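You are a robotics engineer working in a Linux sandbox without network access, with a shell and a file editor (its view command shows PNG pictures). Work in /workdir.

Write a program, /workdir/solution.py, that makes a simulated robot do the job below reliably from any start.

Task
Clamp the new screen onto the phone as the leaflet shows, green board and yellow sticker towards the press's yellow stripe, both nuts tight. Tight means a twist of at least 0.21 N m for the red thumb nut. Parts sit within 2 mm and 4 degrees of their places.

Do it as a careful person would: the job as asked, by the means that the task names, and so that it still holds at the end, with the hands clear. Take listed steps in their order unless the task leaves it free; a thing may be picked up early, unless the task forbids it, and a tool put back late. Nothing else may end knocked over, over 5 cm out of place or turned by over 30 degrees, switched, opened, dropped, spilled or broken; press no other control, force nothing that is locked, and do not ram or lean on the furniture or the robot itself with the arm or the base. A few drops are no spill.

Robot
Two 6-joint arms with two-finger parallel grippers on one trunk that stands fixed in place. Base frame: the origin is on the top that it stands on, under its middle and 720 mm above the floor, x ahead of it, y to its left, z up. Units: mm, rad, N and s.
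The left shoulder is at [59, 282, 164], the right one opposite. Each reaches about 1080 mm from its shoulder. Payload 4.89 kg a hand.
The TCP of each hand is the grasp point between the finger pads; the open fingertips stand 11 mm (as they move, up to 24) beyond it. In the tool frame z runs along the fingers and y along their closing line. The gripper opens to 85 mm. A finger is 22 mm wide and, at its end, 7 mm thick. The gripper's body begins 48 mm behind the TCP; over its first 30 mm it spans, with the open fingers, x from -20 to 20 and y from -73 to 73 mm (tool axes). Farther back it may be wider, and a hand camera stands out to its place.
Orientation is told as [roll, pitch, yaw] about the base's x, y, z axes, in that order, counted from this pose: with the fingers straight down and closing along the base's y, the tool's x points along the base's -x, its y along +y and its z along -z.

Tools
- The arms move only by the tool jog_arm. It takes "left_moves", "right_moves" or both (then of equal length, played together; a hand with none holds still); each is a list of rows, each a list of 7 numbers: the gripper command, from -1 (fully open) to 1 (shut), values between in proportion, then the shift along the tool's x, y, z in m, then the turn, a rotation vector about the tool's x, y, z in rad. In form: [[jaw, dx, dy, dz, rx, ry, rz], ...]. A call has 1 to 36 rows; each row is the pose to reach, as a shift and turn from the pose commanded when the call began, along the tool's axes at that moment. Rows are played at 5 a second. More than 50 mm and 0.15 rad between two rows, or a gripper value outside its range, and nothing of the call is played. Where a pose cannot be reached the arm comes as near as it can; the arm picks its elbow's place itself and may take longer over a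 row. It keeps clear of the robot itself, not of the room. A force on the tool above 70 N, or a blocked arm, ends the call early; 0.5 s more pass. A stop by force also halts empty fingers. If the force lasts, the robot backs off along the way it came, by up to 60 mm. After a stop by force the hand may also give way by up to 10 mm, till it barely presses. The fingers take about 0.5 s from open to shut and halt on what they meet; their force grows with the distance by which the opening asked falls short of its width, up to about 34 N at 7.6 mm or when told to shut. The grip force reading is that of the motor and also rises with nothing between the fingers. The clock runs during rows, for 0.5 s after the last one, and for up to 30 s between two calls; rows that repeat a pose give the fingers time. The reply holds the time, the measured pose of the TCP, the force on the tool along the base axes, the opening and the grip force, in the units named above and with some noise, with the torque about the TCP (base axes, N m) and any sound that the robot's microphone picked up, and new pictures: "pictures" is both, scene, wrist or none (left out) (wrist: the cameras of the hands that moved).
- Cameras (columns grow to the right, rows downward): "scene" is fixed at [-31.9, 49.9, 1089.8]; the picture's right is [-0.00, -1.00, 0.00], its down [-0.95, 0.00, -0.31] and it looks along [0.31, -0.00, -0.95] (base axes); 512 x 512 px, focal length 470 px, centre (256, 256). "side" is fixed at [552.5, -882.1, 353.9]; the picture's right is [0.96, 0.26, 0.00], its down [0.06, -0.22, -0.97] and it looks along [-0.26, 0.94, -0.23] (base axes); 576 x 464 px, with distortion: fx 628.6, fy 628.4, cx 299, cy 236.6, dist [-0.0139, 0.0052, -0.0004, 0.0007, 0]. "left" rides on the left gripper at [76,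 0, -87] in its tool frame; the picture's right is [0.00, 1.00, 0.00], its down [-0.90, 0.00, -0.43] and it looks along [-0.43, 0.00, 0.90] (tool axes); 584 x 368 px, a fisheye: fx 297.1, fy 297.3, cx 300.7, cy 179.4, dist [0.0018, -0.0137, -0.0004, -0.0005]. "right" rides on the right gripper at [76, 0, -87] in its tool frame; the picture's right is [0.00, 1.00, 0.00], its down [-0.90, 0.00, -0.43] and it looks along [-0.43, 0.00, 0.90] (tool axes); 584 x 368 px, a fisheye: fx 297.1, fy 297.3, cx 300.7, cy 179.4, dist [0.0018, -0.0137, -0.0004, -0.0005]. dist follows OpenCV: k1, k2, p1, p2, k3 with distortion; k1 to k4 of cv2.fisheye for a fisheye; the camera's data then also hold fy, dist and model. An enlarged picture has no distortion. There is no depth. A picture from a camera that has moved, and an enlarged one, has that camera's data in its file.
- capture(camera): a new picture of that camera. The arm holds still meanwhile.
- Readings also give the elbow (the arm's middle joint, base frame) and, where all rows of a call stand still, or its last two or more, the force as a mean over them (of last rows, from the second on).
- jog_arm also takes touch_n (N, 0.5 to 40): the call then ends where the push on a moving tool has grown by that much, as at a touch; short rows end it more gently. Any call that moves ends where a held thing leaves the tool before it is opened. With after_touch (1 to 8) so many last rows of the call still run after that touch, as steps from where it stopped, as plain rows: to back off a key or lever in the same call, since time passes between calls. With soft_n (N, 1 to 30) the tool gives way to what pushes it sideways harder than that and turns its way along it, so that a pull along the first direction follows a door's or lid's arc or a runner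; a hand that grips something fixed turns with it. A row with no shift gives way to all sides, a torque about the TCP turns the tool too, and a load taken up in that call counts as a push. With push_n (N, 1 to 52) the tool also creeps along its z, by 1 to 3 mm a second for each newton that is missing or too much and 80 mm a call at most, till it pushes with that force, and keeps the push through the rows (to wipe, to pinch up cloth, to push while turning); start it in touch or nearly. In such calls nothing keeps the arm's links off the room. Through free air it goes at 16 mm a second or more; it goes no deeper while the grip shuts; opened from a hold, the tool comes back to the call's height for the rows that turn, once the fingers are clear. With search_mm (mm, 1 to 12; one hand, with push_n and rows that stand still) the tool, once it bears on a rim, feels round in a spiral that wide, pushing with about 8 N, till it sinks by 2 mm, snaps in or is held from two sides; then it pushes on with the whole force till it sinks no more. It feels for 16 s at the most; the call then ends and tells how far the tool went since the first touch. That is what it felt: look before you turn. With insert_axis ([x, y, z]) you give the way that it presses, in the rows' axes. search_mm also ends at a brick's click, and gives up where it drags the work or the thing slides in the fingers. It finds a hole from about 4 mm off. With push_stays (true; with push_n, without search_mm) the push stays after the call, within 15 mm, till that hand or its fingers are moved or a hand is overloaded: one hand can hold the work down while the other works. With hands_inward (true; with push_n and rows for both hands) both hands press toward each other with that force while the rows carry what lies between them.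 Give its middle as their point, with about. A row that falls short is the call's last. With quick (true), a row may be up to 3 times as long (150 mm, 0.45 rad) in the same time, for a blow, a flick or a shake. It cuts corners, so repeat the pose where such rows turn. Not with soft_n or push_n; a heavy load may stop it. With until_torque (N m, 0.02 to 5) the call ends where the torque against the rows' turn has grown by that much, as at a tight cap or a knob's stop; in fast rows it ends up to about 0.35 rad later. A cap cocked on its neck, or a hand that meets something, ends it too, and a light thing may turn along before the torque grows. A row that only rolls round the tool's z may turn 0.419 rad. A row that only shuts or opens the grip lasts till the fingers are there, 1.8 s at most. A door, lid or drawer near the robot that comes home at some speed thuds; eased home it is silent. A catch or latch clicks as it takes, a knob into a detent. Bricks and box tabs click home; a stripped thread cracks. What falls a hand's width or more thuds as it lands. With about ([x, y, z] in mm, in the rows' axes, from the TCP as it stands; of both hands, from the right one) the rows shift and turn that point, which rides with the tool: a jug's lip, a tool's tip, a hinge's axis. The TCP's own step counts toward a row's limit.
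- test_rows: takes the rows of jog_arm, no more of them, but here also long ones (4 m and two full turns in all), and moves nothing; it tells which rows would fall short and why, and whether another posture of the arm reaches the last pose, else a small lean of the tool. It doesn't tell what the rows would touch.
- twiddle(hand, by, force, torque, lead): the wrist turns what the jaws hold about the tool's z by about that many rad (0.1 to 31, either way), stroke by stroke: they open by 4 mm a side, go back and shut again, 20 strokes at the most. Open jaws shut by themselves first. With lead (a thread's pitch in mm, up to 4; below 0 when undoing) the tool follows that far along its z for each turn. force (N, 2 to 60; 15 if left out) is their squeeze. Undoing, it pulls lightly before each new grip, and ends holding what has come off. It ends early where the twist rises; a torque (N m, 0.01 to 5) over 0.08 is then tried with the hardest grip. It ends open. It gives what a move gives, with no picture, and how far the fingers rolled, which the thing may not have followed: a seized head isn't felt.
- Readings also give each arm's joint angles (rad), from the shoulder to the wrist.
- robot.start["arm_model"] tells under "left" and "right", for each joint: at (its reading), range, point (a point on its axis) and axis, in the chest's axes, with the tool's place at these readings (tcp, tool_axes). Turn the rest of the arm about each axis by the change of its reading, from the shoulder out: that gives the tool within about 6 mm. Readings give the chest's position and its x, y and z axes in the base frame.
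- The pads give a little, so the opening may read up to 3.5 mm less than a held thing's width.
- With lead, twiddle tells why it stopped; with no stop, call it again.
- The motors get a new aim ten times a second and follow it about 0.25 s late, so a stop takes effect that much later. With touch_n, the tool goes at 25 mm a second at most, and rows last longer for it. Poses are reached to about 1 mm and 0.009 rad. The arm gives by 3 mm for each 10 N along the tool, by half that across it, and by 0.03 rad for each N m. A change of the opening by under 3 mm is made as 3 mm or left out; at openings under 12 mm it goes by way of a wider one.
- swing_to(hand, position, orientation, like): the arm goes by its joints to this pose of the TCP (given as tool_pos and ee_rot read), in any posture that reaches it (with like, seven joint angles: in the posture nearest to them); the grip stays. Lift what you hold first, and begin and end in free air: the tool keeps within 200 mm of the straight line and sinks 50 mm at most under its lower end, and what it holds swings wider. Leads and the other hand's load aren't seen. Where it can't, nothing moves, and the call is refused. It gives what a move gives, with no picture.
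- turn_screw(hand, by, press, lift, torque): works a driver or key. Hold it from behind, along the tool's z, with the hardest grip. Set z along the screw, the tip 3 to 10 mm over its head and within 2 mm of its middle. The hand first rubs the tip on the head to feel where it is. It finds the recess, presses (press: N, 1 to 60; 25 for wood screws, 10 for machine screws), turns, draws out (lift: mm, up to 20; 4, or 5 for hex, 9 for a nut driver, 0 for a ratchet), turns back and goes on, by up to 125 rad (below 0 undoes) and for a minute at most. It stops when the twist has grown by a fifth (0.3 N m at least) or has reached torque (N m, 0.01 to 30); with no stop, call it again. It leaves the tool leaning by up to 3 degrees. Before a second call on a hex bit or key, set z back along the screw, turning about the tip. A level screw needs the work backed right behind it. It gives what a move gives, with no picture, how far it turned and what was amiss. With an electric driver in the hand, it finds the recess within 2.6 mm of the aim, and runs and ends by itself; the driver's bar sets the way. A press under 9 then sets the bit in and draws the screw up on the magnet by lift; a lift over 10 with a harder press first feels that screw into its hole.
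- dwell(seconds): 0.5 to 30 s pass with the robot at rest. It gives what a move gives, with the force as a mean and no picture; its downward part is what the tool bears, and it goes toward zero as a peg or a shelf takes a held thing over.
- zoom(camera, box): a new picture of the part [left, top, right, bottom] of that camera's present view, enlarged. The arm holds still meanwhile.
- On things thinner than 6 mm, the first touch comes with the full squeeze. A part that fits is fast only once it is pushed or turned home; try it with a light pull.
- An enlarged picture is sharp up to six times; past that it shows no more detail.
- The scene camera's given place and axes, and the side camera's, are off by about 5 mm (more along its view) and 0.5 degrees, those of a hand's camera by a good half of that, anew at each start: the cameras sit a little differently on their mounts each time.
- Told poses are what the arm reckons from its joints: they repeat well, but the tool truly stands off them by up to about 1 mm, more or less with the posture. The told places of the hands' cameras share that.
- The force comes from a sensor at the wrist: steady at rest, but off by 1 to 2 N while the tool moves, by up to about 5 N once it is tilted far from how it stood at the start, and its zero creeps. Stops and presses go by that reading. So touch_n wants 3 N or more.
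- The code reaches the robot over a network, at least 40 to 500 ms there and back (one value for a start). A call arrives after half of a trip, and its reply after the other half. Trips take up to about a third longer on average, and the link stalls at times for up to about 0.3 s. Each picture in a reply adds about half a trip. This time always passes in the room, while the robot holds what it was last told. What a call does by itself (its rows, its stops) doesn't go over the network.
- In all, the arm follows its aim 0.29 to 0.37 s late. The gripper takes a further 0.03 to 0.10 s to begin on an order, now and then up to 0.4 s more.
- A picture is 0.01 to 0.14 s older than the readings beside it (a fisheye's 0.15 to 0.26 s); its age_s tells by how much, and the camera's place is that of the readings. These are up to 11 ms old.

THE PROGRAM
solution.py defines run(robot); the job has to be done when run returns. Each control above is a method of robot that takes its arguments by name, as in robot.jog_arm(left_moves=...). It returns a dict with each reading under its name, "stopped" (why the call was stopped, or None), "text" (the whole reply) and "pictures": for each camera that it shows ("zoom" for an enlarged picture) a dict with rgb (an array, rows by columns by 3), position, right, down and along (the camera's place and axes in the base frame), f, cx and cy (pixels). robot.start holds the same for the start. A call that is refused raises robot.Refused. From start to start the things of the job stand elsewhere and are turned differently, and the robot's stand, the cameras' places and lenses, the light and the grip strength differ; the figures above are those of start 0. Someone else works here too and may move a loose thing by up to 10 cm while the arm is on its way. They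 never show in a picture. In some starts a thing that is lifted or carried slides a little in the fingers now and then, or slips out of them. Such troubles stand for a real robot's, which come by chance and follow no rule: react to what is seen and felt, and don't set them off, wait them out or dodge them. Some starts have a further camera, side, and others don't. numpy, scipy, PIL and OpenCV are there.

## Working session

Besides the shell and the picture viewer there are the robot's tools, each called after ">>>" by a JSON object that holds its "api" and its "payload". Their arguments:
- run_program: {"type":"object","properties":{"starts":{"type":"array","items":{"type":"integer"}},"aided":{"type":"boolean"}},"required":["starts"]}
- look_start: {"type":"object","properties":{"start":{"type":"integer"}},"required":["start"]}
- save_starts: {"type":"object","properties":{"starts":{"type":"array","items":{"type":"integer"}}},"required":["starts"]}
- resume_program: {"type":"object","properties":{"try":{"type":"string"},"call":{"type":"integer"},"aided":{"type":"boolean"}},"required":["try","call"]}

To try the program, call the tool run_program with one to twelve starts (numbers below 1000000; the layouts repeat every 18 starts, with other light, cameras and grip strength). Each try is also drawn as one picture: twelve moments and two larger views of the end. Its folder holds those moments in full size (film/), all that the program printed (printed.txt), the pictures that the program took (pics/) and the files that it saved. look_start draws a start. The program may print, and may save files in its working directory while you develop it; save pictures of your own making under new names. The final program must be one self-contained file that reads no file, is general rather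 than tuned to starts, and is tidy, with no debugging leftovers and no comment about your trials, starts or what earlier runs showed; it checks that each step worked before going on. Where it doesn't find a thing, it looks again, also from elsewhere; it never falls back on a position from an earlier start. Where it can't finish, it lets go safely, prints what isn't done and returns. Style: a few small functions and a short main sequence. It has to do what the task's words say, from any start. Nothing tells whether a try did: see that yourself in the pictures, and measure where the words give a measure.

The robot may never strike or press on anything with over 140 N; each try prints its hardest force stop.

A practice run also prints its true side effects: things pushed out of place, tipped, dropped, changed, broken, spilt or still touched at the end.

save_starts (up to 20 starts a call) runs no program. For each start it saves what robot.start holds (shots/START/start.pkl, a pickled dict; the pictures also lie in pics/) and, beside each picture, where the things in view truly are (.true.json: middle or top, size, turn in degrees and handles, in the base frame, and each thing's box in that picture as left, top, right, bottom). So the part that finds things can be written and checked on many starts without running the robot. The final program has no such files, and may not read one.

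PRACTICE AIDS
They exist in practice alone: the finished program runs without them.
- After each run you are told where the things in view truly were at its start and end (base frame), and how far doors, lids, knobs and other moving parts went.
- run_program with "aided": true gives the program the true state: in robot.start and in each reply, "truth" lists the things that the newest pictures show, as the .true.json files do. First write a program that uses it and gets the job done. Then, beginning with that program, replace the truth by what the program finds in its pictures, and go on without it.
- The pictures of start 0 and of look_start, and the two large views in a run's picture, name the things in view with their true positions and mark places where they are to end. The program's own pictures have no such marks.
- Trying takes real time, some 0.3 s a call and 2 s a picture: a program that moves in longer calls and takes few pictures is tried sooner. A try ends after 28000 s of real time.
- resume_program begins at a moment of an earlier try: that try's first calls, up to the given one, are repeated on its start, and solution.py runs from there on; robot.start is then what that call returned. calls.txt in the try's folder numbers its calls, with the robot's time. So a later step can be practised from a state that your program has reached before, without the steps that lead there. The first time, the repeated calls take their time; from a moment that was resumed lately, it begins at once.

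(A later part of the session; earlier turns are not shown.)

>>> {"api": "run_program", "payload": {"starts": [6,2,11,3,8,16], "aided": true}}

```text
start 6: the program ran to its end; ended at 1229 s after 619 calls; force stops 0; side effects: none; picture: runs/028_start6/film.png
truly, at the start (base frame, mm): red press pad middle [174.0, 305.0, 3.0], turned 120.0 degrees; white phone body middle [94.0, -58.0, 4.0], turned 84.0 degrees; new phone screen middle [358.0, -91.0, 10.0], turned -95.0 degrees; blue press pad middle [161.0, -192.0, 3.0], turned 22.0 degrees; gold pressure bar middle [350.0, 218.0, 5.0], turned -152.0 degrees; white collar middle [144.0, 138.0, 5.0], turned 122.0 degrees; white collar middle [25.0, -199.0, 5.0], turned -74.0 degrees; red thumb nut middle [279.0, -145.0, 8.0], turned -124.0 degrees; red thumb nut middle [429.0, -20.0, 8.0], turned -16.0 degrees; screen press leaflet middle [571.0, -28.0, 133.0], turned -91.0 degrees; small white monitor middle [455.0, -435.0, 43.0], turned -90.0 degrees; keypad mobile leaflet middle [459.0, 740.0, 133.0], turned -90.0 degrees; black thumb nut middle [373.0, -330.0, 8.0], turned -90.0 degrees; monitor rest middle [455.0, -435.0, 9.0], turned -90.0 degrees; short orange spacer middle [380.0, -407.0, 10.0], turned -90.0 degrees; black thumb nut middle [315.0, -330.0, 8.0], turned -90.0 degrees
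truly, at the end (base frame, mm): red press pad middle [221.0, 10.0, 19.0], turned 90.0 degrees; white phone body middle [220.0, 10.0, 26.0], turned -90.0 degrees; new phone screen middle [221.0, 10.0, 30.0], turned -90.0 degrees; blue press pad middle [221.0, 10.0, 35.0], turned 90.0 degrees; gold pressure bar middle [220.0, 11.0, 43.0], turned 90.0 degrees; white collar middle [220.0, 96.0, 52.0], turned -59.0 degrees; white collar middle [220.0, -76.0, 52.0], turned 147.0 degrees; red thumb nut middle [220.0, -76.0, 64.0], turned 74.0 degrees; red thumb nut middle [220.0, 96.0, 64.0], turned 57.0 degrees
 now the measured one
  stroke False 5.7 [-2.3  0.  -0.2] [ 0.03 -0.12  0.01]
  nut [0.40 0.14 0.51 | 0.00 0.00 89.77] 0.74 0.51
saved 9 at call 430
  press [-0.35 0.45 0.10 | 0.00 -0.02 -0.16] 0.92
  seated [-0.06 0.12 0.28 | -0.13 -0.54 0.00] 0.72
  nut [0.20 0.56 0.51 | 0.00 0.01 89.93] 0.74 0.28
  turn -86.0 0.1 0.21 -0.04 -0.10 0.11
-> [197, 166] -90.0 [220.71 10.49 0.00 | 0.00 0.00 90.07] 939.0
  press [-0.12 0.12 0.01 | -0.03 -0.00 0.06] 0.93
  seated [-0.55 0.17 0.81 | 0.15 0.60 0.00] 0.74
  nut [-0.06 -0.50 0.19 | -0.00 0.00 -90.14] 0.71 0.81
  turn 86.0 0.18 0.3 0.10 0.11 0.11 0.14 0.15 0.15 0.19
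-> [197, 149] -90.0 [220.59 10.37 0.00 | 0.00 0.00 90.14] 972.8
  press [0.07 -0.32 0.08 | -0.00 -0.02 -0.04] 0.92
  seated [-0.05 0.07 0.42 | -0.20 -0.67 0.00] 0.72
  nut [0.36 0.47 0.57 | 0.00 0.01 89.90] 0.74 0.42
  turn -86.0 0.35 1.23 0.20 0.22 0.23 0.23 0.15 0.28 0.22 0.27 0.23 0.23 0.25 0.29 0.22 0.16 0.14 0.19 0.17 0.11 0.11 0.03 -0.05 0.01 0.28 0.27 0.33 0.27 0.33 0.36
-> [160, 149] -90.0 [220.91 10.44 0.00 | 0.00 0.00 90.10] 1038.2
  press [-0.04 0.17 0.13 | -0.03 -0.01 -0.03] 0.93
  seated [-0.59 0.26 1.07 | 0.11 0.53 0.00] 0.81
  nut [0.18 -0.47 0.38 | -0.00 0.00 -90.08] 0.71 1.07
  turn 86.0 0.35 0.22 0.15 0.21 0.29 0.34 0.39
-> [160, 142] -90.0 [220.74 10.41 0.00 | 0.00 0.00 90.07] 1065.9
  press [-0.03 0.23 0.04 | 0.01 -0.02 -0.06] 0.93
  seated [-0.11 0.18 0.38 | -0.24 -0.62 0.00] 0.73
  nut [0.26 0.72 0.53 | 0.01 0.01 89.99] 0.74 0.38
  turn -86.0 0.35 0.46 0.18 0.12 0.11 0.07 -0.02 -0.08 0.02 0.36
-> [159, 142] -90.0 [220.51 10.38 0.00 | 0.00 0.00 90.01] 1107.0
  press [-0.25 0.00 0.08 | -0.03 -0.00 -0.03] 0.93
  seated [-0.30 0.19 0.56 | 0.26 0.62 0.00] 0.77
  nut [0.06 -0.47 0.48 | -0.00 0.00 -89.98] 0.73 0.56
  turn 86.0 0.35 0.24 0.00 -0.12 0.26 0.36
-> [159, 141] -90.0 [220.51 10.14 0.00 | 0.00 0.00 89.98] 1134.5
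  press [0.44 -0.01 0.03 | 0.00 -0.03 -0.02] 0.93
  seated [-0.04 0.11 0.26 | -0.20 -0.56 0.00] 0.72
  nut [0.42 0.49 0.25 | 0.01 0.01 90.03] 0.76 0.26
RAMP -86.0 -0.03 159 -0.03/29.2/159 -0.32/29.2/160 -0.32/29.2/161 -0.28/29.2/162 -0.26/29.5/162 -0.24/29.5/163 -0.24/29.5/164 [164, 141]
  press [-0.59 -0.07 0.10 | -0.03 -0.01 0.08] 0.94
  seated [-0.13 0.18 0.38 | 0.09 0.10 0.00] 0.72
  nut [-0.07 -0.55 0.25 | 0.01 0.01 -90.04] 0.72 0.38
RAMP 86.0 -0.03 141 0.11/28.3/141 0.00/28.1/141 -0.21/27.6/142 -0.18/27.6/142 -0.22/27.6/144 -0.26/27.6/145 -0.25/27.6/147 [164, 147]
Done: the screen is clamped and both nuts are tight.

start 2: the program ran to its end; ended at 1128 s after 551 calls; force stops 0; side effects: none; picture: runs/028_start2/film.png
truly, at the start (base frame, mm): red press pad middle [42.0, 244.0, 3.0], turned 162.0 degrees; white phone body middle [326.0, 254.0, 4.0], turned -165.0 degrees; new phone screen middle [420.0, -31.0, 10.0], turned -99.0 degrees; blue press pad middle [97.0, -158.0, 3.0], turned 73.0 degrees; gold pressure bar middle [323.0, 35.0, 5.0], turned -95.0 degrees; white collar middle [354.0, -225.0, 5.0], turned 172.0 degrees; white collar middle [109.0, 74.0, 5.0], turned 108.0 degrees; red thumb nut middle [321.0, -159.0, 8.0], turned -93.0 degrees; red thumb nut middle [417.0, -247.0, 8.0], turned -122.0 degrees; screen press leaflet middle [582.0, -81.0, 133.0], turned -89.0 degrees; black thumb nut middle [373.0, -330.0, 8.0], turned -90.0 degrees; small white monitor middle [455.0, -435.0, 43.0], turned -90.0 degrees; monitor rest middle [455.0, -435.0, 9.0], turned -90.0 degrees; screen rest middle [420.0, -31.0, 4.0], turned -99.0 degrees; black thumb nut middle [315.0, -330.0, 8.0], turned -90.0 degrees; short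 orange spacer middle [380.0, -407.0, 10.0], turned -90.0 degrees
truly, at the end (base frame, mm): red press pad middle [222.0, 10.0, 19.0], turned 90.0 degrees; white phone body middle [222.0, 10.0, 26.0], turned -90.0 degrees; new phone screen middle [221.0, 10.0, 30.0], turned -90.0 degrees; blue press pad middle [172.0, 20.0, 23.0], turned 90.0 degrees; gold pressure bar middle [323.0, 35.0, 5.0], turned -95.0 degrees; white collar middle [354.0, -225.0, 5.0], turned 172.0 degrees; white collar middle [109.0, 74.0, 5.0], turned 108.0 degrees; red thumb nut middle [321.0, -159.0, 8.0], turned -93.0 degrees; red thumb nut middle [417.0, -247.0, 8.0], turned -122.0 degrees
fingers met something beside the blue pad None
  sighting [168.00 14.00 0.00 | 0.00 0.00 80.00] 0.42
  plan left 34 0
  hover left [('[167.83 18.90 0.04 | -0.13 0.05 90.11]', 0.36), ('[173.24 19.28 0.08 | -38.36 -0.25 90.10]', 0.79)]
  plan left 38 48
  hover left []
  sighting [168.00 28.00 0.00 | 0.00 0.00 100.00] 0.36
  plan right 34 0
  hover right [('[167.98 20.07 0.21 | -0.05 -0.14 89.85]', 0.46), ('[174.47 19.85 21.59 | -45.95 0.09 89.86]', 0.97), ('[172.27 126.05 -52.89 | -0.03 -0.07 89.67]', 0.32)]
  plan left 38 48
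  hover left [('[172.70 25.51 22.56 | -1.70 -0.01 90.04]', 0.52), ('[172.40 23.43 23.20 | -1.22 0.38 89.82]', 0.5)]
  low [173.77 21.17 22.54 | -46.24 0.20 90.16] 0.43
  plan left 1 0
  hover left [('[173.55 20.20 21.45 | -45.79 -0.47 90.10]', 1.0)]
  KEY 480 jog_arm left hand out of reach, approached as far as the arm can row 6 (row 6: the arm would meet the robot's body; short by 7.0 mm and 0.07 rad)
  low [173.66 20.15 21.15 | -46.07 -0.14 90.11] 0.88
  KEY 482 jog_arm left hand out of reach, approached as far as the arm can row 1 (row 1: the arm would meet the robot's body; short by 15.0 mm and 0.087 rad)
  TROUBLE the fingers met something beside the blue pad None
  sighting [166.00 14.00 0.00 | 0.00 0.00 80.00] 0.41
  plan left 34 0
  hover left [('[172.83 20.14 -9.14 | 36.17 -0.14 90.11]', 0.7)]
  plan left 31 0
  hover left [('[153.17 18.36 -8.92 | -0.12 0.24 90.25]', 0.33), ('[159.53 17.39 -9.19 | 66.96 9.54 92.47]', 0.43)]
  sighting [168.00 28.00 0.00 | 0.00 0.00 100.00] 0.37
  plan right 34 0
  hover right [('[168.02 20.04 0.17 | -0.06 -0.11 89.89]', 0.46), ('[174.62 19.75 21.67 | -45.92 0.14 89.91]', 0.97), ('[172.04 125.86 -53.45 | -0.06 -0.09 89.78]', 0.31)]
  plan left 38 48
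  hover left [('[173.05 25.15 22.66 | -1.75 0.09 90.13]', 0.52), ('[173.51 19.91 21.22 | -46.09 -0.16 90.18]', 0.81)]
  low [173.28 20.20 21.36 | -46.10 0.13 90.05] 0.85
  KEY 546 jog_arm stopped in row 7 (left hand) the force on the tool changed by as much as was asked; the commanded pose now lies on the row's line, as far along as the tool got
  TROUBLE the fingers met something beside the blue pad stopped in row 7 (left hand): the force on the tool changed by as much as was asked; the commanded pose now lies on the row's line, as far along as the tool got
Stopped: the fingers met something beside the blue pad. Not done: fit the blue pad, fit the pressure bar, fit the collar, fit the collar, fit the thumb nut, fit the thumb nut, tighten the nuts.

start 11: the program ran to its end; ended at 1330 s after 658 calls; force stops 0; side effects: none; picture: runs/028_start11/film.png
truly, at the start (base frame, mm): red press pad middle [58.0, 215.0, 3.0], turned -20.0 degrees; white phone body middle [449.0, 332.0, 4.0], turned 0.0 degrees; new phone screen middle [468.0, 101.0, 10.0], turned -85.0 degrees; blue press pad middle [329.0, -191.0, 3.0], turned -7.0 degrees; gold pressure bar middle [381.0, 44.0, 5.0], turned -94.0 degrees; white collar middle [165.0, -52.0, 5.0], turned 156.0 degrees; white collar middle [197.0, -178.0, 5.0], turned -31.0 degrees; red thumb nut middle [169.0, 116.0, 8.0], turned -83.0 degrees; red thumb nut middle [361.0, -106.0, 8.0], turned -4.0 degrees; screen press leaflet middle [628.0, 73.0, 133.0], turned -88.0 degrees; black thumb nut middle [423.0, -280.0, 8.0], turned -90.0 degrees; small white monitor middle [505.0, -385.0, 43.0], turned -90.0 degrees; black thumb nut middle [365.0, -280.0, 8.0], turned -90.0 degrees; short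 orange spacer middle [430.0, -357.0, 10.0], turned -90.0 degrees; monitor rest middle [505.0, -385.0, 9.0], turned -90.0 degrees; gold board clamp middle [305.0, -280.0, 4.0], turned -90.0 degrees
truly, at the end (base frame, mm): red press pad middle [270.0, 60.0, 19.0], turned -90.0 degrees; white phone body middle [271.0, 60.0, 26.0], turned -90.0 degrees; new phone screen middle [271.0, 60.0, 30.0], turned -90.0 degrees; blue press pad middle [271.0, 60.0, 35.0], turned 90.0 degrees; gold pressure bar middle [271.0, 60.0, 43.0], turned -90.0 degrees; white collar middle [271.0, -26.0, 52.0], turned -25.0 degrees; white collar middle [272.0, 146.0, 52.0], turned 28.0 degrees; red thumb nut middle [270.0, -26.0, 64.0], turned -163.0 degrees; red thumb nut middle [271.0, 146.0, 64.0], turned 161.0 degrees
02 0.01 0.03 0.05 0.04 0.02 0.03 0.03 0.03 0.02 0.03 0.02 0.03 0.03 0.03 0.02 0.02 0.04 0.02 0.00 0.02 0.02 0.02 0.03 0.02 0.02 0.01 0.04 0.02 0.03 0.03 0.03 0.02 0.02 0.04 0.01 0.02 0.00 0.01 0.03 0.02 0.02 0.04 0.03 0.03 0.04 0.05 0.04 0.04 0.05 0.06 0.07 0.08 0.05 0.06 0.08 0.13
-> [313, 28] -90.0 [270.70 60.44 0.00 | 0.00 0.00 90.05] 1037.9
  press [-0.08 -0.69 0.27 | -0.03 -0.02 0.02] 0.93
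  seated [-0.08 0.09 0.71 | -0.11 -0.47 0.00] 0.79
  nut [-0.02 -0.03 0.70 | 0.00 0.01 -90.09] 0.81 0.71
  turn 86.0 0.18 2.33 0.04 0.03 0.03 0.04 0.03 0.02 0.03 0.05 0.03 0.03 0.03 0.02 0.03 0.00 0.02 0.03 0.02 0.03 0.05 0.04 0.06 0.07 0.08 0.05 0.08 0.11 0.09 0.04 0.10 0.14 0.16 0.09 0.14 0.14 0.15 0.01 0.08 0.12 0.19
-> [313, 250] -90.0 [271.39 60.36 0.00 | 0.00 0.00 90.08] 1116.2
  press [-0.47 0.97 0.11 | -0.02 -0.02 0.06] 0.91
  seated [-0.08 -0.03 0.43 | -0.02 -0.24 0.00] 0.7
  nut [-0.45 -0.39 -0.07 | -0.00 -0.00 89.87] 0.54 0.43
  turn -86.0 0.35 0.61 0.09 0.15 0.06 0.25 0.29 0.18 0.17 0.28 0.33 0.20 0.30 0.32 0.31 0.42
-> [283, 250] -90.0 [270.43 59.89 0.00 | 0.00 0.00 90.14] 1157.9
  press [0.50 -0.64 0.07 | -0.02 -0.02 0.04] 0.93
  seated [-0.18 0.07 0.11 | 0.29 -0.42 -0.00] 0.73
  nut [-0.13 -0.57 0.19 | 0.00 0.01 -90.17] 0.8 0.11
  turn 86.0 0.35 0.06 0.44
-> [283, 246] -90.0 [271.06 60.39 0.00 | 0.00 0.00 90.17] 1178.6
  press [0.01 0.78 0.04 | -0.02 -0.03 -0.05] 0.92
  seated [-0.05 -0.01 0.28 | 0.19 -0.49 -0.00] 0.69
  nut [-0.02 -0.43 -0.40 | 0.00 0.00 89.89] 0.56 0.28
  turn -86.0 0.35 0.1 0.29 0.42
-> [282, 246] -90.0 [270.28 60.40 0.00 | 0.00 0.00 90.13] 1209.3
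  press [-0.32 0.25 0.09 | -0.03 -0.02 -0.08] 0.91
  seated [-0.15 -0.10 0.48 | 0.06 -0.03 -0.00] 0.74
  nut [-0.57 -0.60 -0.27 | 0.00 0.00 89.99] 0.58 0.48
RAMP -86.0 -0.03 282 -0.08/29.9/282 -0.29/29.9/283 -0.22/29.9/283 -0.23/29.9/284 -0.20/29.9/284 -0.23/29.9/285 -0.21/29.9/285 -0.13/29.6/285 -0.17/29.6/285 -0.12/29.6/286 -0.10/29.6/286 -0.04/29.3/286 -0.08/29.3/286 -0.05/28.7/286 -0.01/28.7/286 0.00/28.4/286 0.05/28.1/286 -0.17/28.1/286 -0.31/27.5/287 [287, 246]
  press [0.24 -0.99 0.11 | -0.03 -0.01 0.12] 0.93
  seated [-0.03 0.13 0.07 | 0.06 -0.55 -0.00] 0.74
  nut [-0.12 0.00 0.15 | 0.00 0.00 -90.17] 0.76 0.07
RAMP 86.0 -0.03 246 0.09/29.6/246 -0.02/29.6/247 -0.06/29.6/247 -0.03/29.3/247 0.03/29.3/247 -0.02/28.7/247 -0.01/28.7/247 0.04/28.4/247 0.10/28.1/247 -0.20/28.1/247 -0.22/27.5/248 -0.19/27.5/249 -0.23/27.5/251 [287, 251]
Done: the screen is clamped and both nuts are tight.

start 3: the program ran to its end; ended at 1121 s after 660 calls; force stops 0; side effects: none; picture: runs/028_start3/film.png
truly, at the start (base frame, mm): red press pad middle [274.0, 212.0, 3.0], turned 95.0 degrees; white phone body middle [435.0, 291.0, 4.0], turned 143.0 degrees; new phone screen middle [466.0, -11.0, 10.0], turned -93.0 degrees; blue press pad middle [283.0, -194.0, 3.0], turned -83.0 degrees; gold pressure bar middle [368.0, -21.0, 5.0], turned -93.0 degrees; white collar middle [492.0, -148.0, 5.0], turned -131.0 degrees; white collar middle [410.0, -265.0, 5.0], turned 163.0 degrees; red thumb nut middle [412.0, -194.0, 8.0], turned -14.0 degrees; red thumb nut middle [35.0, -89.0, 8.0], turned 58.0 degrees; screen press leaflet middle [623.0, 48.0, 133.0], turned -89.0 degrees; small white monitor middle [505.0, -435.0, 43.0], turned -90.0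 degrees; monitor rest middle [505.0, -435.0, 9.0], turned -90.0 degrees; screen rest middle [466.0, -11.0, 4.0], turned -93.0 degrees; black thumb nut middle [423.0, -330.0, 8.0], turned -90.0 degrees; short orange spacer middle [430.0, -407.0, 10.0], turned -90.0 degrees; long black spacer middle [430.0, -475.0, 28.0], turned -90.0 degrees
truly, at the end (base frame, mm): red press pad middle [274.0, 12.0, 19.0], turned 88.0 degrees; white phone body middle [273.0, 12.0, 26.0], turned -92.0 degrees; new phone screen middle [273.0, 13.0, 30.0], turned -91.0 degrees; blue press pad middle [273.0, 13.0, 35.0], turned -91.0 degrees; gold pressure bar middle [274.0, 12.0, 43.0], turned -92.0 degrees; white collar middle [277.0, 98.0, 53.0], turned -72.0 degrees; white collar middle [270.0, -73.0, 52.0], turned 39.0 degrees; red thumb nut middle [271.0, -73.0, 64.0], turned 40.0 degrees; red thumb nut middle [276.0, 99.0, 65.0], turned -93.0 degrees
.09 0.09 0.11 0.13 0.04 0.06 0.04 0.02 0.02 0.04 0.07 0.11 0.13 0.06 0.03 0.04 0.03 0.05 0.06 0.10 0.11 0.01 -0.03 0.05 -0.02 -0.07 -0.05 -0.09 -0.15 -0.25 -0.12 0.11 0.11 0.07 0.21
-> [181, 354] -91.0 [270.95 9.62 0.00 | 0.00 0.00 90.13] 865.8
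  press [3.53 -2.63 -0.08 | -0.02 -0.04 -1.85] 0.9
  press [0.14 0.15 0.05 | -0.01 -0.04 0.03] 0.9
  seated [-0.04 0.04 0.26 | 0.28 -0.35 -0.00] 0.77
  nut [0.48 0.68 0.50 | 0.01 0.01 91.70] 0.72 0.26
  turn -86.0 0.32 1.76 0.01 0.06 0.15 0.02 0.01 0.05 0.05 0.08 -0.01 0.06 0.27 0.29 0.28 0.31 0.27 0.22 0.30 0.29 0.30 0.24 0.17 0.11 0.12 0.10 0.07 0.05 0.08 -0.02 0.00 0.00 0.00 0.26 0.42
-> [126, 359] -92.0 [273.42 13.30 0.00 | 0.00 0.00 88.31] 925.7
  press [-0.05 0.16 0.16 | -0.02 -0.01 -0.12] 0.94
  seated [-0.45 -0.00 1.05 | 0.16 0.06 0.00] 0.83
  nut [0.03 -0.12 0.95 | -0.00 0.00 -88.18] 0.7 1.05
  turn 86.0 0.31 0.32 0.13 0.08 0.03 -0.04 0.27 0.44
-> [127, 359] -92.0 [273.26 13.25 0.00 | 0.00 0.00 88.19] 949.3
  press [-0.03 -0.29 -0.07 | -0.01 -0.05 -0.11] 0.92
  seated [-0.19 -0.06 0.00 | 0.29 -0.20 -0.00] 0.86
  nut [0.41 0.44 0.14 | 0.00 0.00 91.93] 0.68 0.0
  turn -86.0 0.31 0.2 0.03 -0.03 0.40
-> [126, 359] -92.0 [273.55 13.21 0.00 | 0.00 0.00 88.08] 979.0
  press [-0.46 0.77 0.15 | -0.02 -0.01 0.01] 0.95
  seated [-0.40 0.06 1.10 | 0.10 0.00 0.00] 0.82
  nut [0.13 -0.42 0.84 | -0.00 0.00 -88.07] 0.72 1.1
  turn 86.0 0.32 0.32 0.11 0.09 0.05 -0.06 0.25 0.43
-> [126, 359] -92.0 [272.76 12.78 0.00 | 0.00 0.00 88.09] 1006.2
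  press [0.12 -0.75 0.03 | -0.02 -0.04 -0.09] 0.92
  seated [-0.13 -0.16 0.10 | 0.25 -0.30 -0.00] 0.81
  nut [-0.04 0.21 0.12 | 0.01 0.00 92.00] 0.68 0.1
RAMP -86.0 -0.03 126 0.05/28.4/126 0.12/28.4/126 0.00/28.0/126 -0.18/27.6/126 -0.25/27.6/127 -0.23/27.6/128 -0.21/27.6/130 -0.14/27.6/132 [132, 359]
  press [-0.25 0.77 0.27 | -0.02 -0.00 0.08] 0.95
  seated [-0.32 -0.09 1.07 | 0.26 0.13 0.00] 0.77
  nut [0.30 -0.47 1.00 | -0.01 0.01 -88.07] 0.71 1.07
RAMP 86.0 -0.03 359 0.01/28.0/359 -0.45/28.0/359 -0.44/28.4/359 -0.43/28.4/359 -0.39/28.8/359 -0.34/29.2/359 -0.34/29.2/359 -0.32/29.6/359 -0.23/29.6/359 -0.28/29.6/359 -0.22/30.0/359 -0.24/30.0/359 -0.22/30.0/359 -0.23/30.0/359 -0.16/30.0/359 -0.12/30.0/359 -0.16/30.0/359 -0.13/29.6/359 -0.10/29.6/359 0.04/29.6/359 -0.03/29.2/359 -0.04/29.2/359 -0.02/28.8/359 -0.01/28.4/359 0.07/28.0/359 0.03/28.0/359 -0.19/27.6/359 -0.41/28.0/359 -0.43/28.0/359 -0.43/28.4/359 -0.38/28.8/359 [132, 359]
Done: the screen is clamped and both nuts are tight.

start 8: the program ran to its end; ended at 1189 s after 604 calls; force stops 0; side effects: none; picture: runs/028_start8/film.png
truly, at the start (base frame, mm): red press pad middle [89.0, 177.0, 3.0], turned 127.0 degrees; white phone body middle [274.0, 265.0, 4.0], turned 93.0 degrees; new phone screen middle [452.0, 97.0, 10.0], turned -92.0 degrees; blue press pad middle [271.0, -158.0, 3.0], turned -82.0 degrees; gold pressure bar middle [375.0, 59.0, 5.0], turned -93.0 degrees; white collar middle [173.0, -140.0, 5.0], turned -40.0 degrees; white collar middle [91.0, 39.0, 5.0], turned -71.0 degrees; red thumb nut middle [487.0, -245.0, 8.0], turned 162.0 degrees; red thumb nut middle [347.0, -158.0, 8.0], turned 32.0 degrees; screen press leaflet middle [605.0, 55.0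, 133.0], turned -89.0 degrees; black thumb nut middle [423.0, -280.0, 8.0], turned -90.0 degrees; small white monitor middle [505.0, -385.0, 43.0], turned -90.0 degrees; black thumb nut middle [365.0, -280.0, 8.0], turned -90.0 degrees; short orange spacer middle [430.0, -357.0, 10.0], turned -90.0 degrees
truly, at the end (base frame, mm): red press pad middle [271.0, 60.0, 19.0], turned 89.0 degrees; white phone body middle [271.0, 60.0, 26.0], turned -90.0 degrees; new phone screen middle [271.0, 60.0, 30.0], turned -91.0 degrees; blue press pad middle [272.0, 59.0, 35.0], turned -90.0 degrees; gold pressure bar middle [272.0, 59.0, 43.0], turned -90.0 degrees; white collar middle [272.0, 145.0, 52.0], turned 169.0 degrees; white collar middle [271.0, -26.0, 52.0], turned 94.0 degrees; red thumb nut middle [271.0, -26.0, 64.0], turned -87.0 degrees; red thumb nut middle [272.0, 146.0, 64.0], turned -169.0 degrees
 0.84
  stroke True 3.64 [-0.8 -0.7  1.4] [-0.06 -0.14  0.02]
  nut [0.12 0.05 0.36 | 0.01 -0.00 89.88] 0.73 0.4
saved 9 at call 384
  press [0.01 0.29 -0.17 | -0.03 -0.02 -0.11] 0.9
  seated [-0.05 -0.05 0.09 | 0.26 -0.41 -0.00] 0.77
  nut [0.33 0.01 0.43 | 0.01 0.00 89.99] 0.74 0.09
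  turn -86.0 0.1 1.24 0.03 0.03 0.03 0.02 0.02 0.03 -0.01 0.05 0.04 0.03 0.03 0.04 0.04 0.04 0.05 0.08 0.10 0.09 0.12
-> [20, 101] -90.0 [271.64 59.83 0.00 | 0.00 0.00 90.01] 866.9
  press [-0.48 -0.28 0.08 | -0.03 0.02 -0.06] 0.94
  seated [-0.01 0.19 0.70 | 0.01 -0.03 -0.00] 0.81
  nut [0.29 0.23 0.37 | -0.01 0.01 -89.94] 0.78 0.7
  turn 86.0 0.18 3.22 0.03 0.05 0.02 0.03 0.04 0.04 0.02 0.02 0.02 0.03 0.04 0.05 0.02 0.03 0.03 0.01 0.03 0.02 0.03 0.04 0.03 0.03 0.02 0.03 0.03 0.00 0.02 0.05 0.05 0.05 0.04 0.06 0.05 0.06 0.07 0.09 0.07 0.07 0.12 0.09 0.11 0.10 0.13 0.10 0.14 0.12 0.14 0.12 0.11 0.15 0.13 0.18
-> [20, 283] -90.0 [271.92 59.35 0.00 | 0.00 0.00 89.95] 961.8
  press [0.39 0.42 -0.16 | -0.02 -0.02 -0.05] 0.91
  seated [-0.08 -0.10 -0.07 | 0.10 -0.54 -0.00] 0.75
  nut [-0.17 0.25 0.02 | 0.00 0.01 90.11] 0.72 -0.07
  turn -86.0 0.35 0.83 0.15 0.14 0.17 0.22 0.23 0.24 0.25 0.14 0.15 0.18 0.18 0.11 0.01 -0.04 -0.04 0.21 0.33 0.37
-> [2, 283] -90.0 [271.50 59.75 0.00 | 0.00 0.00 89.90] 1015.0
  press [-0.35 -0.24 0.03 | -0.03 0.02 -0.13] 0.94
  seated [-0.33 0.23 0.47 | 0.43 -0.20 -0.00] 0.77
  nut [0.64 0.02 -0.17 | -0.00 -0.00 -89.76] 0.72 0.47
  turn 86.0 0.35 0.22 0.25 0.27 0.34 0.34 0.35
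-> [2, 275] -90.0 [271.75 59.39 0.00 | 0.00 0.00 89.76] 1045.5
  press [0.14 0.39 -0.14 | -0.02 -0.02 0.05] 0.91
  seated [-0.04 -0.15 -0.17 | 0.15 -0.41 -0.00] 0.76
  nut [-0.12 -0.05 -0.13 | 0.00 0.01 90.18] 0.73 -0.17
  turn -86.0 0.35 0.14 0.23 0.34 0.40
-> [357, 275] -90.0 [271.36 59.53 0.00 | 0.00 0.00 89.82] 1081.9
  press [-0.00 0.11 -0.12 | -0.03 -0.02 -0.05] 0.9
  seated [-0.09 -0.10 0.02 | 0.09 -0.39 -0.00] 0.75
  nut [-0.12 -0.01 -0.20 | 0.00 0.01 90.25] 0.72 0.02
RAMP -86.0 -0.03 357 -0.01/29.2/357 -0.01/28.8/357 0.01/28.4/357 0.11/28.4/357 -0.06/28.0/357 -0.22/28.0/358 -0.27/27.6/358 -0.24/27.6/0 -0.22/27.6/1 -0.20/27.6/3 [3, 275]
  press [-0.24 -0.15 0.04 | -0.02 0.01 -0.04] 0.94
  seated [-0.08 0.20 0.04 | 0.32 -0.14 -0.00] 0.78
  nut [0.30 -0.04 -0.21 | -0.01 0.01 -89.72] 0.71 0.04
RAMP 86.0 -0.03 275 0.12/28.4/275 0.12/28.0/275 -0.14/28.0/275 -0.28/27.6/276 -0.18/27.6/278 -0.25/27.6/279 -0.21/27.6/281 [3, 281]
Done: the screen is clamped and both nuts are tight.

start 16: the program ran to its end; ended at 711 s after 288 calls; force stops 0; side effects: none; picture: runs/028_start16/film.png
truly, at the start (base frame, mm): red press pad middle [195.0, 366.0, 3.0], turned -21.0 degrees; white phone body middle [476.0, 389.0, 4.0], turned 89.0 degrees; new phone screen middle [477.0, 107.0, 10.0], turned -91.0 degrees; blue press pad middle [148.0, -52.0, 3.0], turned -103.0 degrees; gold pressure bar middle [384.0, 70.0, 5.0], turned 89.0 degrees; white collar middle [390.0, -70.0, 5.0], turned -86.0 degrees; white collar middle [347.0, -98.0, 5.0], turned 61.0 degrees; red thumb nut middle [119.0, 148.0, 8.0], turned -147.0 degrees; red thumb nut middle [281.0, -141.0, 8.0], turned 108.0 degrees; small white monitor middle [505.0, -335.0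, 43.0], turned -90.0 degrees; black thumb nut middle [423.0, -230.0, 8.0], turned -90.0 degrees; screen press leaflet middle [620.0, 142.0, 133.0], turned -90.0 degrees; short orange spacer middle [430.0, -307.0, 10.0], turned -90.0 degrees; monitor rest middle [505.0, -335.0, 9.0], turned -90.0 degrees; black thumb nut middle [365.0, -230.0, 8.0], turned -90.0 degrees; long black spacer middle [430.0, -375.0, 28.0], turned -90.0 degrees
truly, at the end (base frame, mm): red press pad middle [272.0, 110.0, 19.0], turned 90.0 degrees; white phone body middle [272.0, 110.0, 26.0], turned -90.0 degrees; new phone screen middle [272.0, 110.0, 30.0], turned -90.0 degrees; blue press pad middle [272.0, 110.0, 35.0], turned -90.0 degrees; gold pressure bar middle [272.0, 109.0, 43.0], turned 90.0 degrees; white collar middle [390.0, -70.0, 5.0], turned -86.0 degrees; white collar middle [231.0, 280.0, 5.0], turned 119.0 degrees; red thumb nut middle [119.0, 148.0, 8.0], turned -147.0 degrees; red thumb nut middle [281.0, -141.0, 8.0], turned 108.0 degrees; screen press middle [272.0, 110.0, 37.0], turned -90.0 degrees; screen rest middle [477.0, 107.0, 4.0], turned -90.0 degrees; gold vibration motor middle [235.0, 630.0, 3.0], turned -90.0 degrees; orange ringer middle [300.0, 645.0, 3.0], turned -90.0 degrees; screen press leaflet middle [620.0, 142.0, 133.0], turned -90.0 degrees
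-0.16 -0.09 -0.04] 0.82 50.0 
  down True [-0.07 -0.03 0.30 | -0.16 0.14 -0.00] [-1.  -1.1  0.7] [ 0.36 -0.16  0.02]
  press [0.38 -0.30 0.22 | -0.02 -0.03 0.07] 0.74
  seated [-0.61 0.17 -0.23 | -0.19 -0.46 -0.04] 0.9
===== collar 603.6
saved 5 at call 241
  sighting [346.00 -98.00 0.00 | 0.00 0.00 0.00] 0.94
  plan right 0 0
  hover right [('[346.89 -98.23 0.07 | -0.08 0.38 1.44]', 0.56), ('[390.00 -69.84 0.61 | -0.20 0.08 0.13]', 0.56), ('[430.99 -46.09 -87.96 | -18.68 21.25 0.85]', 0.46)]
  low [346.77 -98.61 0.17 | -0.17 0.49 -0.75] 0.96
  grip [0.07 0.01 -26.43 | 0.38 -0.12 -29.91] 21.2 45.0 [ 1.1  1.  -0.1]
  in hand [-0.11 -0.22 -26.12 | 0.26 1.64 0.01] 0.63 21.2 multi
  press [-0.30 0.30 0.10 | -0.00 0.01 0.28] 0.96
  in hand [0.24 -0.18 -26.21 | 0.24 -0.48 -0.00] 0.76 21.2 
  in hand [0.35 -0.17 -26.32 | 0.22 -0.82 -0.00] 0.71 21.2 
  in hand [0.07 -0.22 -22.99 | 0.25 -28.72 -0.12] 0.74 21.2 multi
  down True [-0.12 0.02 3.31 | 0.12 -27.91 -0.09] [1.1 1.3 2.5] [-0.22  0.14  0.03]
  in hand [0.05 -0.27 -23.71 | 0.25 -27.05 -0.11] 0.72 21.2 
  TROUBLE the collar needs a better grip None
  laid [230.10 280.00 26.50 | 0.00 -0.11 90.18] [-0.4  0.5  4.3]
  KEY 278 jog_arm right hand out of reach, approached as far as the arm can row 3 (row 3: the arm would meet the other arm; short by 31.0 mm and 0.0 rad)
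  TROUBLE the right arm could not get through None
  KEY 280 jog_arm right hand out of reach, approached as far as the arm can row 1 (row 1: the arm would meet the other arm; short by 30.0 mm and 0.0 rad)
  TROUBLE the right arm could not get through None
  KEY 282 jog_arm right hand out of reach, approached as far as the arm can row 1 (row 1: the arm would meet the other arm; short by 30.0 mm and 0.0 rad)
  TROUBLE the right arm could not get through None
  KEY 284 jog_arm right hand out of reach, approached as far as the arm can row 1 (row 1: the arm would meet the other arm; short by 30.0 mm and 0.0 rad)
  TROUBLE the right arm could not get through None
  KEY 286 jog_arm right hand out of reach, approached as far as the arm can row 1 (row 1: the arm would meet the other arm; short by 30.0 mm and 0.0 rad)
  TROUBLE the right arm could not get through None
Stopped: the right arm could not get through. Not done: fit the collar, fit the collar, fit the thumb nut, fit the thumb nut, tighten the nuts.
  KEY 288 jog_arm right hand out of reach, approached as far as the arm can row 1 (row 1: the arm would meet the other arm; short by 30.0 mm and 0.0 rad)
```

```bash
cd /workdir; ls; wc -l src/*.py; cat build.sh ex.sh; cat src/a_models.py
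```

```text
build.sh
col.py
ex.sh
exp
geo.py
lib0.py
lib1.py
m1.pkl
m1.py
m2.py
mont.py
pics
rs.py
runs
sh2.py
sh3.py
sh4.py
sh5.py
sh6.py
sh7.py
sh8.py
shape.py
shots
solution.py
src
src_old13
src_old22
start0
t_col.py
t_cost.py
t_ph.py
t_spot.py
tab.py
v
  107 src/a_models.py
  188 src/b_vision.py
  137 src/c_arm.py
  544 src/d_job.py
  976 total
cd /workdir; cat src/a_models.py src/b_vision.py src/c_arm.py src/d_job.py > solution.py; python3 -c "import solution"
cd /workdir; cat src/a_models.py src/b_vision.py src/c_arm.py src/d_job.py exp/h.py $(for e in "$@"; do echo exp/$e.py; done) > solution.py; python3 -c "import solution"
"""Clamp a new screen onto a phone in the screen press, in the leaflet's order.

Poses are 4x4 matrices in mm. A hand's frame sits at its TCP, with z up, y along the
closing line and x pointing away from its camera. A thing's frame sits in the middle of
its underside, with x toward the end that belongs at the press's yellow stripe.
"""
from collections import namedtuple
from contextlib import suppress
from copy import copy

import cv2
import numpy as np
from numpy.linalg import inv, norm
from scipy.ndimage import gaussian_filter, map_coordinates
from scipy.optimize import least_squares
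from scipy.spatial.transform import Rotation


class Trouble(Exception):
    """A step cannot be finished."""


# ---------------------------------------------------------------- poses

def pose(x=0.0, y=0.0, z=0.0, roll=0.0, pitch=0.0, yaw=0.0):
    matrix = np.eye(4)
    matrix[:3, :3] = Rotation.from_euler("xyz", [roll, pitch, yaw]).as_matrix()
    matrix[:3, 3] = x, y, z
    return matrix


def numbers(matrix):
    """The arguments of pose() that give this matrix."""
    return np.r_[matrix[:3, 3], Rotation.from_matrix(matrix[:3, :3]).as_euler("xyz")]


def moved(matrix, points):
    return points @ matrix[:3, :3].T + matrix[:3, 3]


def raised(matrix, by):
    return pose(z=by) @ matrix


def tilt(matrix):
    return np.arccos(min(matrix[2, 2], 1.0))


def wrap(angle):
    return (angle + np.pi) % (2 * np.pi) - np.pi


# ---------------------------------------------------------------- the things of the job

Face = namedtuple("Face", "points colour sign", defaults=[1])  # convex; sign -1 is a hole
Thing = namedtuple("Thing", "name length width height ways faces")  # ways 0 is round


def slab(length, width, radius, levels, x=0.0, y=0.0):
    """Corner points of a rounded rectangle, or a disc, at each of the given heights."""
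    angles = (np.arange(32) + 0.5) * np.pi / 16
    rim = np.c_[np.cos(angles), np.sin(angles)]
    rim = np.unique(radius * rim + np.sign(rim) * (np.array([length, width]) / 2 - radius), axis=0)
    return np.array([[x + u, y + v, z] for z in levels for u, v in rim])


def disc(diameter, levels, x=0.0):
    return slab(diameter, diameter, diameter / 2, levels, x)


def brackets():
    """The eight chamfered walls that hold the stack at its corners."""
    end = np.r_[slab(4, 21, 0, [16, 34.4], 66.6, 23.1), slab(2.4, 21, 0, [36], 67.4, 23.1)]
    side = np.r_[slab(21, 4, 0, [16, 34.4], 58.1, 31.6), slab(21, 2.4, 0, [36], 58.1, 32.4)]
    return [Face(wall * [u, v, 1], "dark") for wall in (end, side) for u in (1, -1) for v in (1, -1)]


STUDS = (86.0, -86.0)
STUD_TOP = 75.0
THREAD = 7.5  # how far above its seat a nut meets the thread
PITCH = 1.25
BRACKET_TOP = 36.0
PLATE = Thing("press", 214, 92, 16, 1, [
    Face(slab(213.2, 91.2, 5, [15.7]), "pale"),
    Face(slab(11.8, 79.8, 0, [16], 99.1), "yellow")])
EMPTY_PRESS = PLATE._replace(faces=PLATE.faces + brackets())
RED_PAD = Thing("red pad", 128, 58, 6, 2, [Face(slab(128, 58, 6, [0.5, 5.7]), "red")])
BLUE_PAD = Thing("blue pad", 128, 58, 6, 2, [Face(slab(128, 58, 6, [0.5, 5.7]), "blue")])
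PHONE = Thing("phone body", 128, 58, 8, 1, [
    Face(slab(128, 58, 6, [7.9]), "pale"),
    Face(slab(66, 46, 2, [6.1], -8), "dark"),
    Face(slab(30, 50, 2, [6.1], 45), "green"),
    Face(slab(12, 8, 0, [6.1], -51), "orange")])
SCREEN = Thing("screen", 128, 58, 4, 1, [
    Face(slab(127.9, 57.9, 6, [3.8]), "dark"),
    Face(slab(14.2, 30.2, 2, [4], 54.1), "yellow")])
BAR = Thing("pressure bar", 202, 50, 10, 2, [Face(slab(202, 50, 0, [9.8]), "yellow")] + [
    Face(disc(9.6, [9.8], x), "yellow", -1) for x in STUDS])
COLLAR = Thing("collar", 22, 22, 9, 0, [
    Face(disc(22.1, [0.5, 8.5]), "white"), Face(disc(9, [8.5]), "white", -1)])
NUT = Thing("thumb nut", 30, 30, 15, 0, [
    Face(disc(30.2, [5.6, 14.5]), "red"), Face(disc(8.7, [14.6]), "red", -1)])

# The leaflet's steps: each part, and its seat along the press and above the bench.
STEPS = [(RED_PAD, 0, 16), (PHONE, 0, 22), (SCREEN, 0, 28), (BLUE_PAD, 0, 32), (BAR, 0, 38),
         *[(COLLAR, x, 48) for x in STUDS], *[(NUT, x, 57) for x in STUDS]]
```

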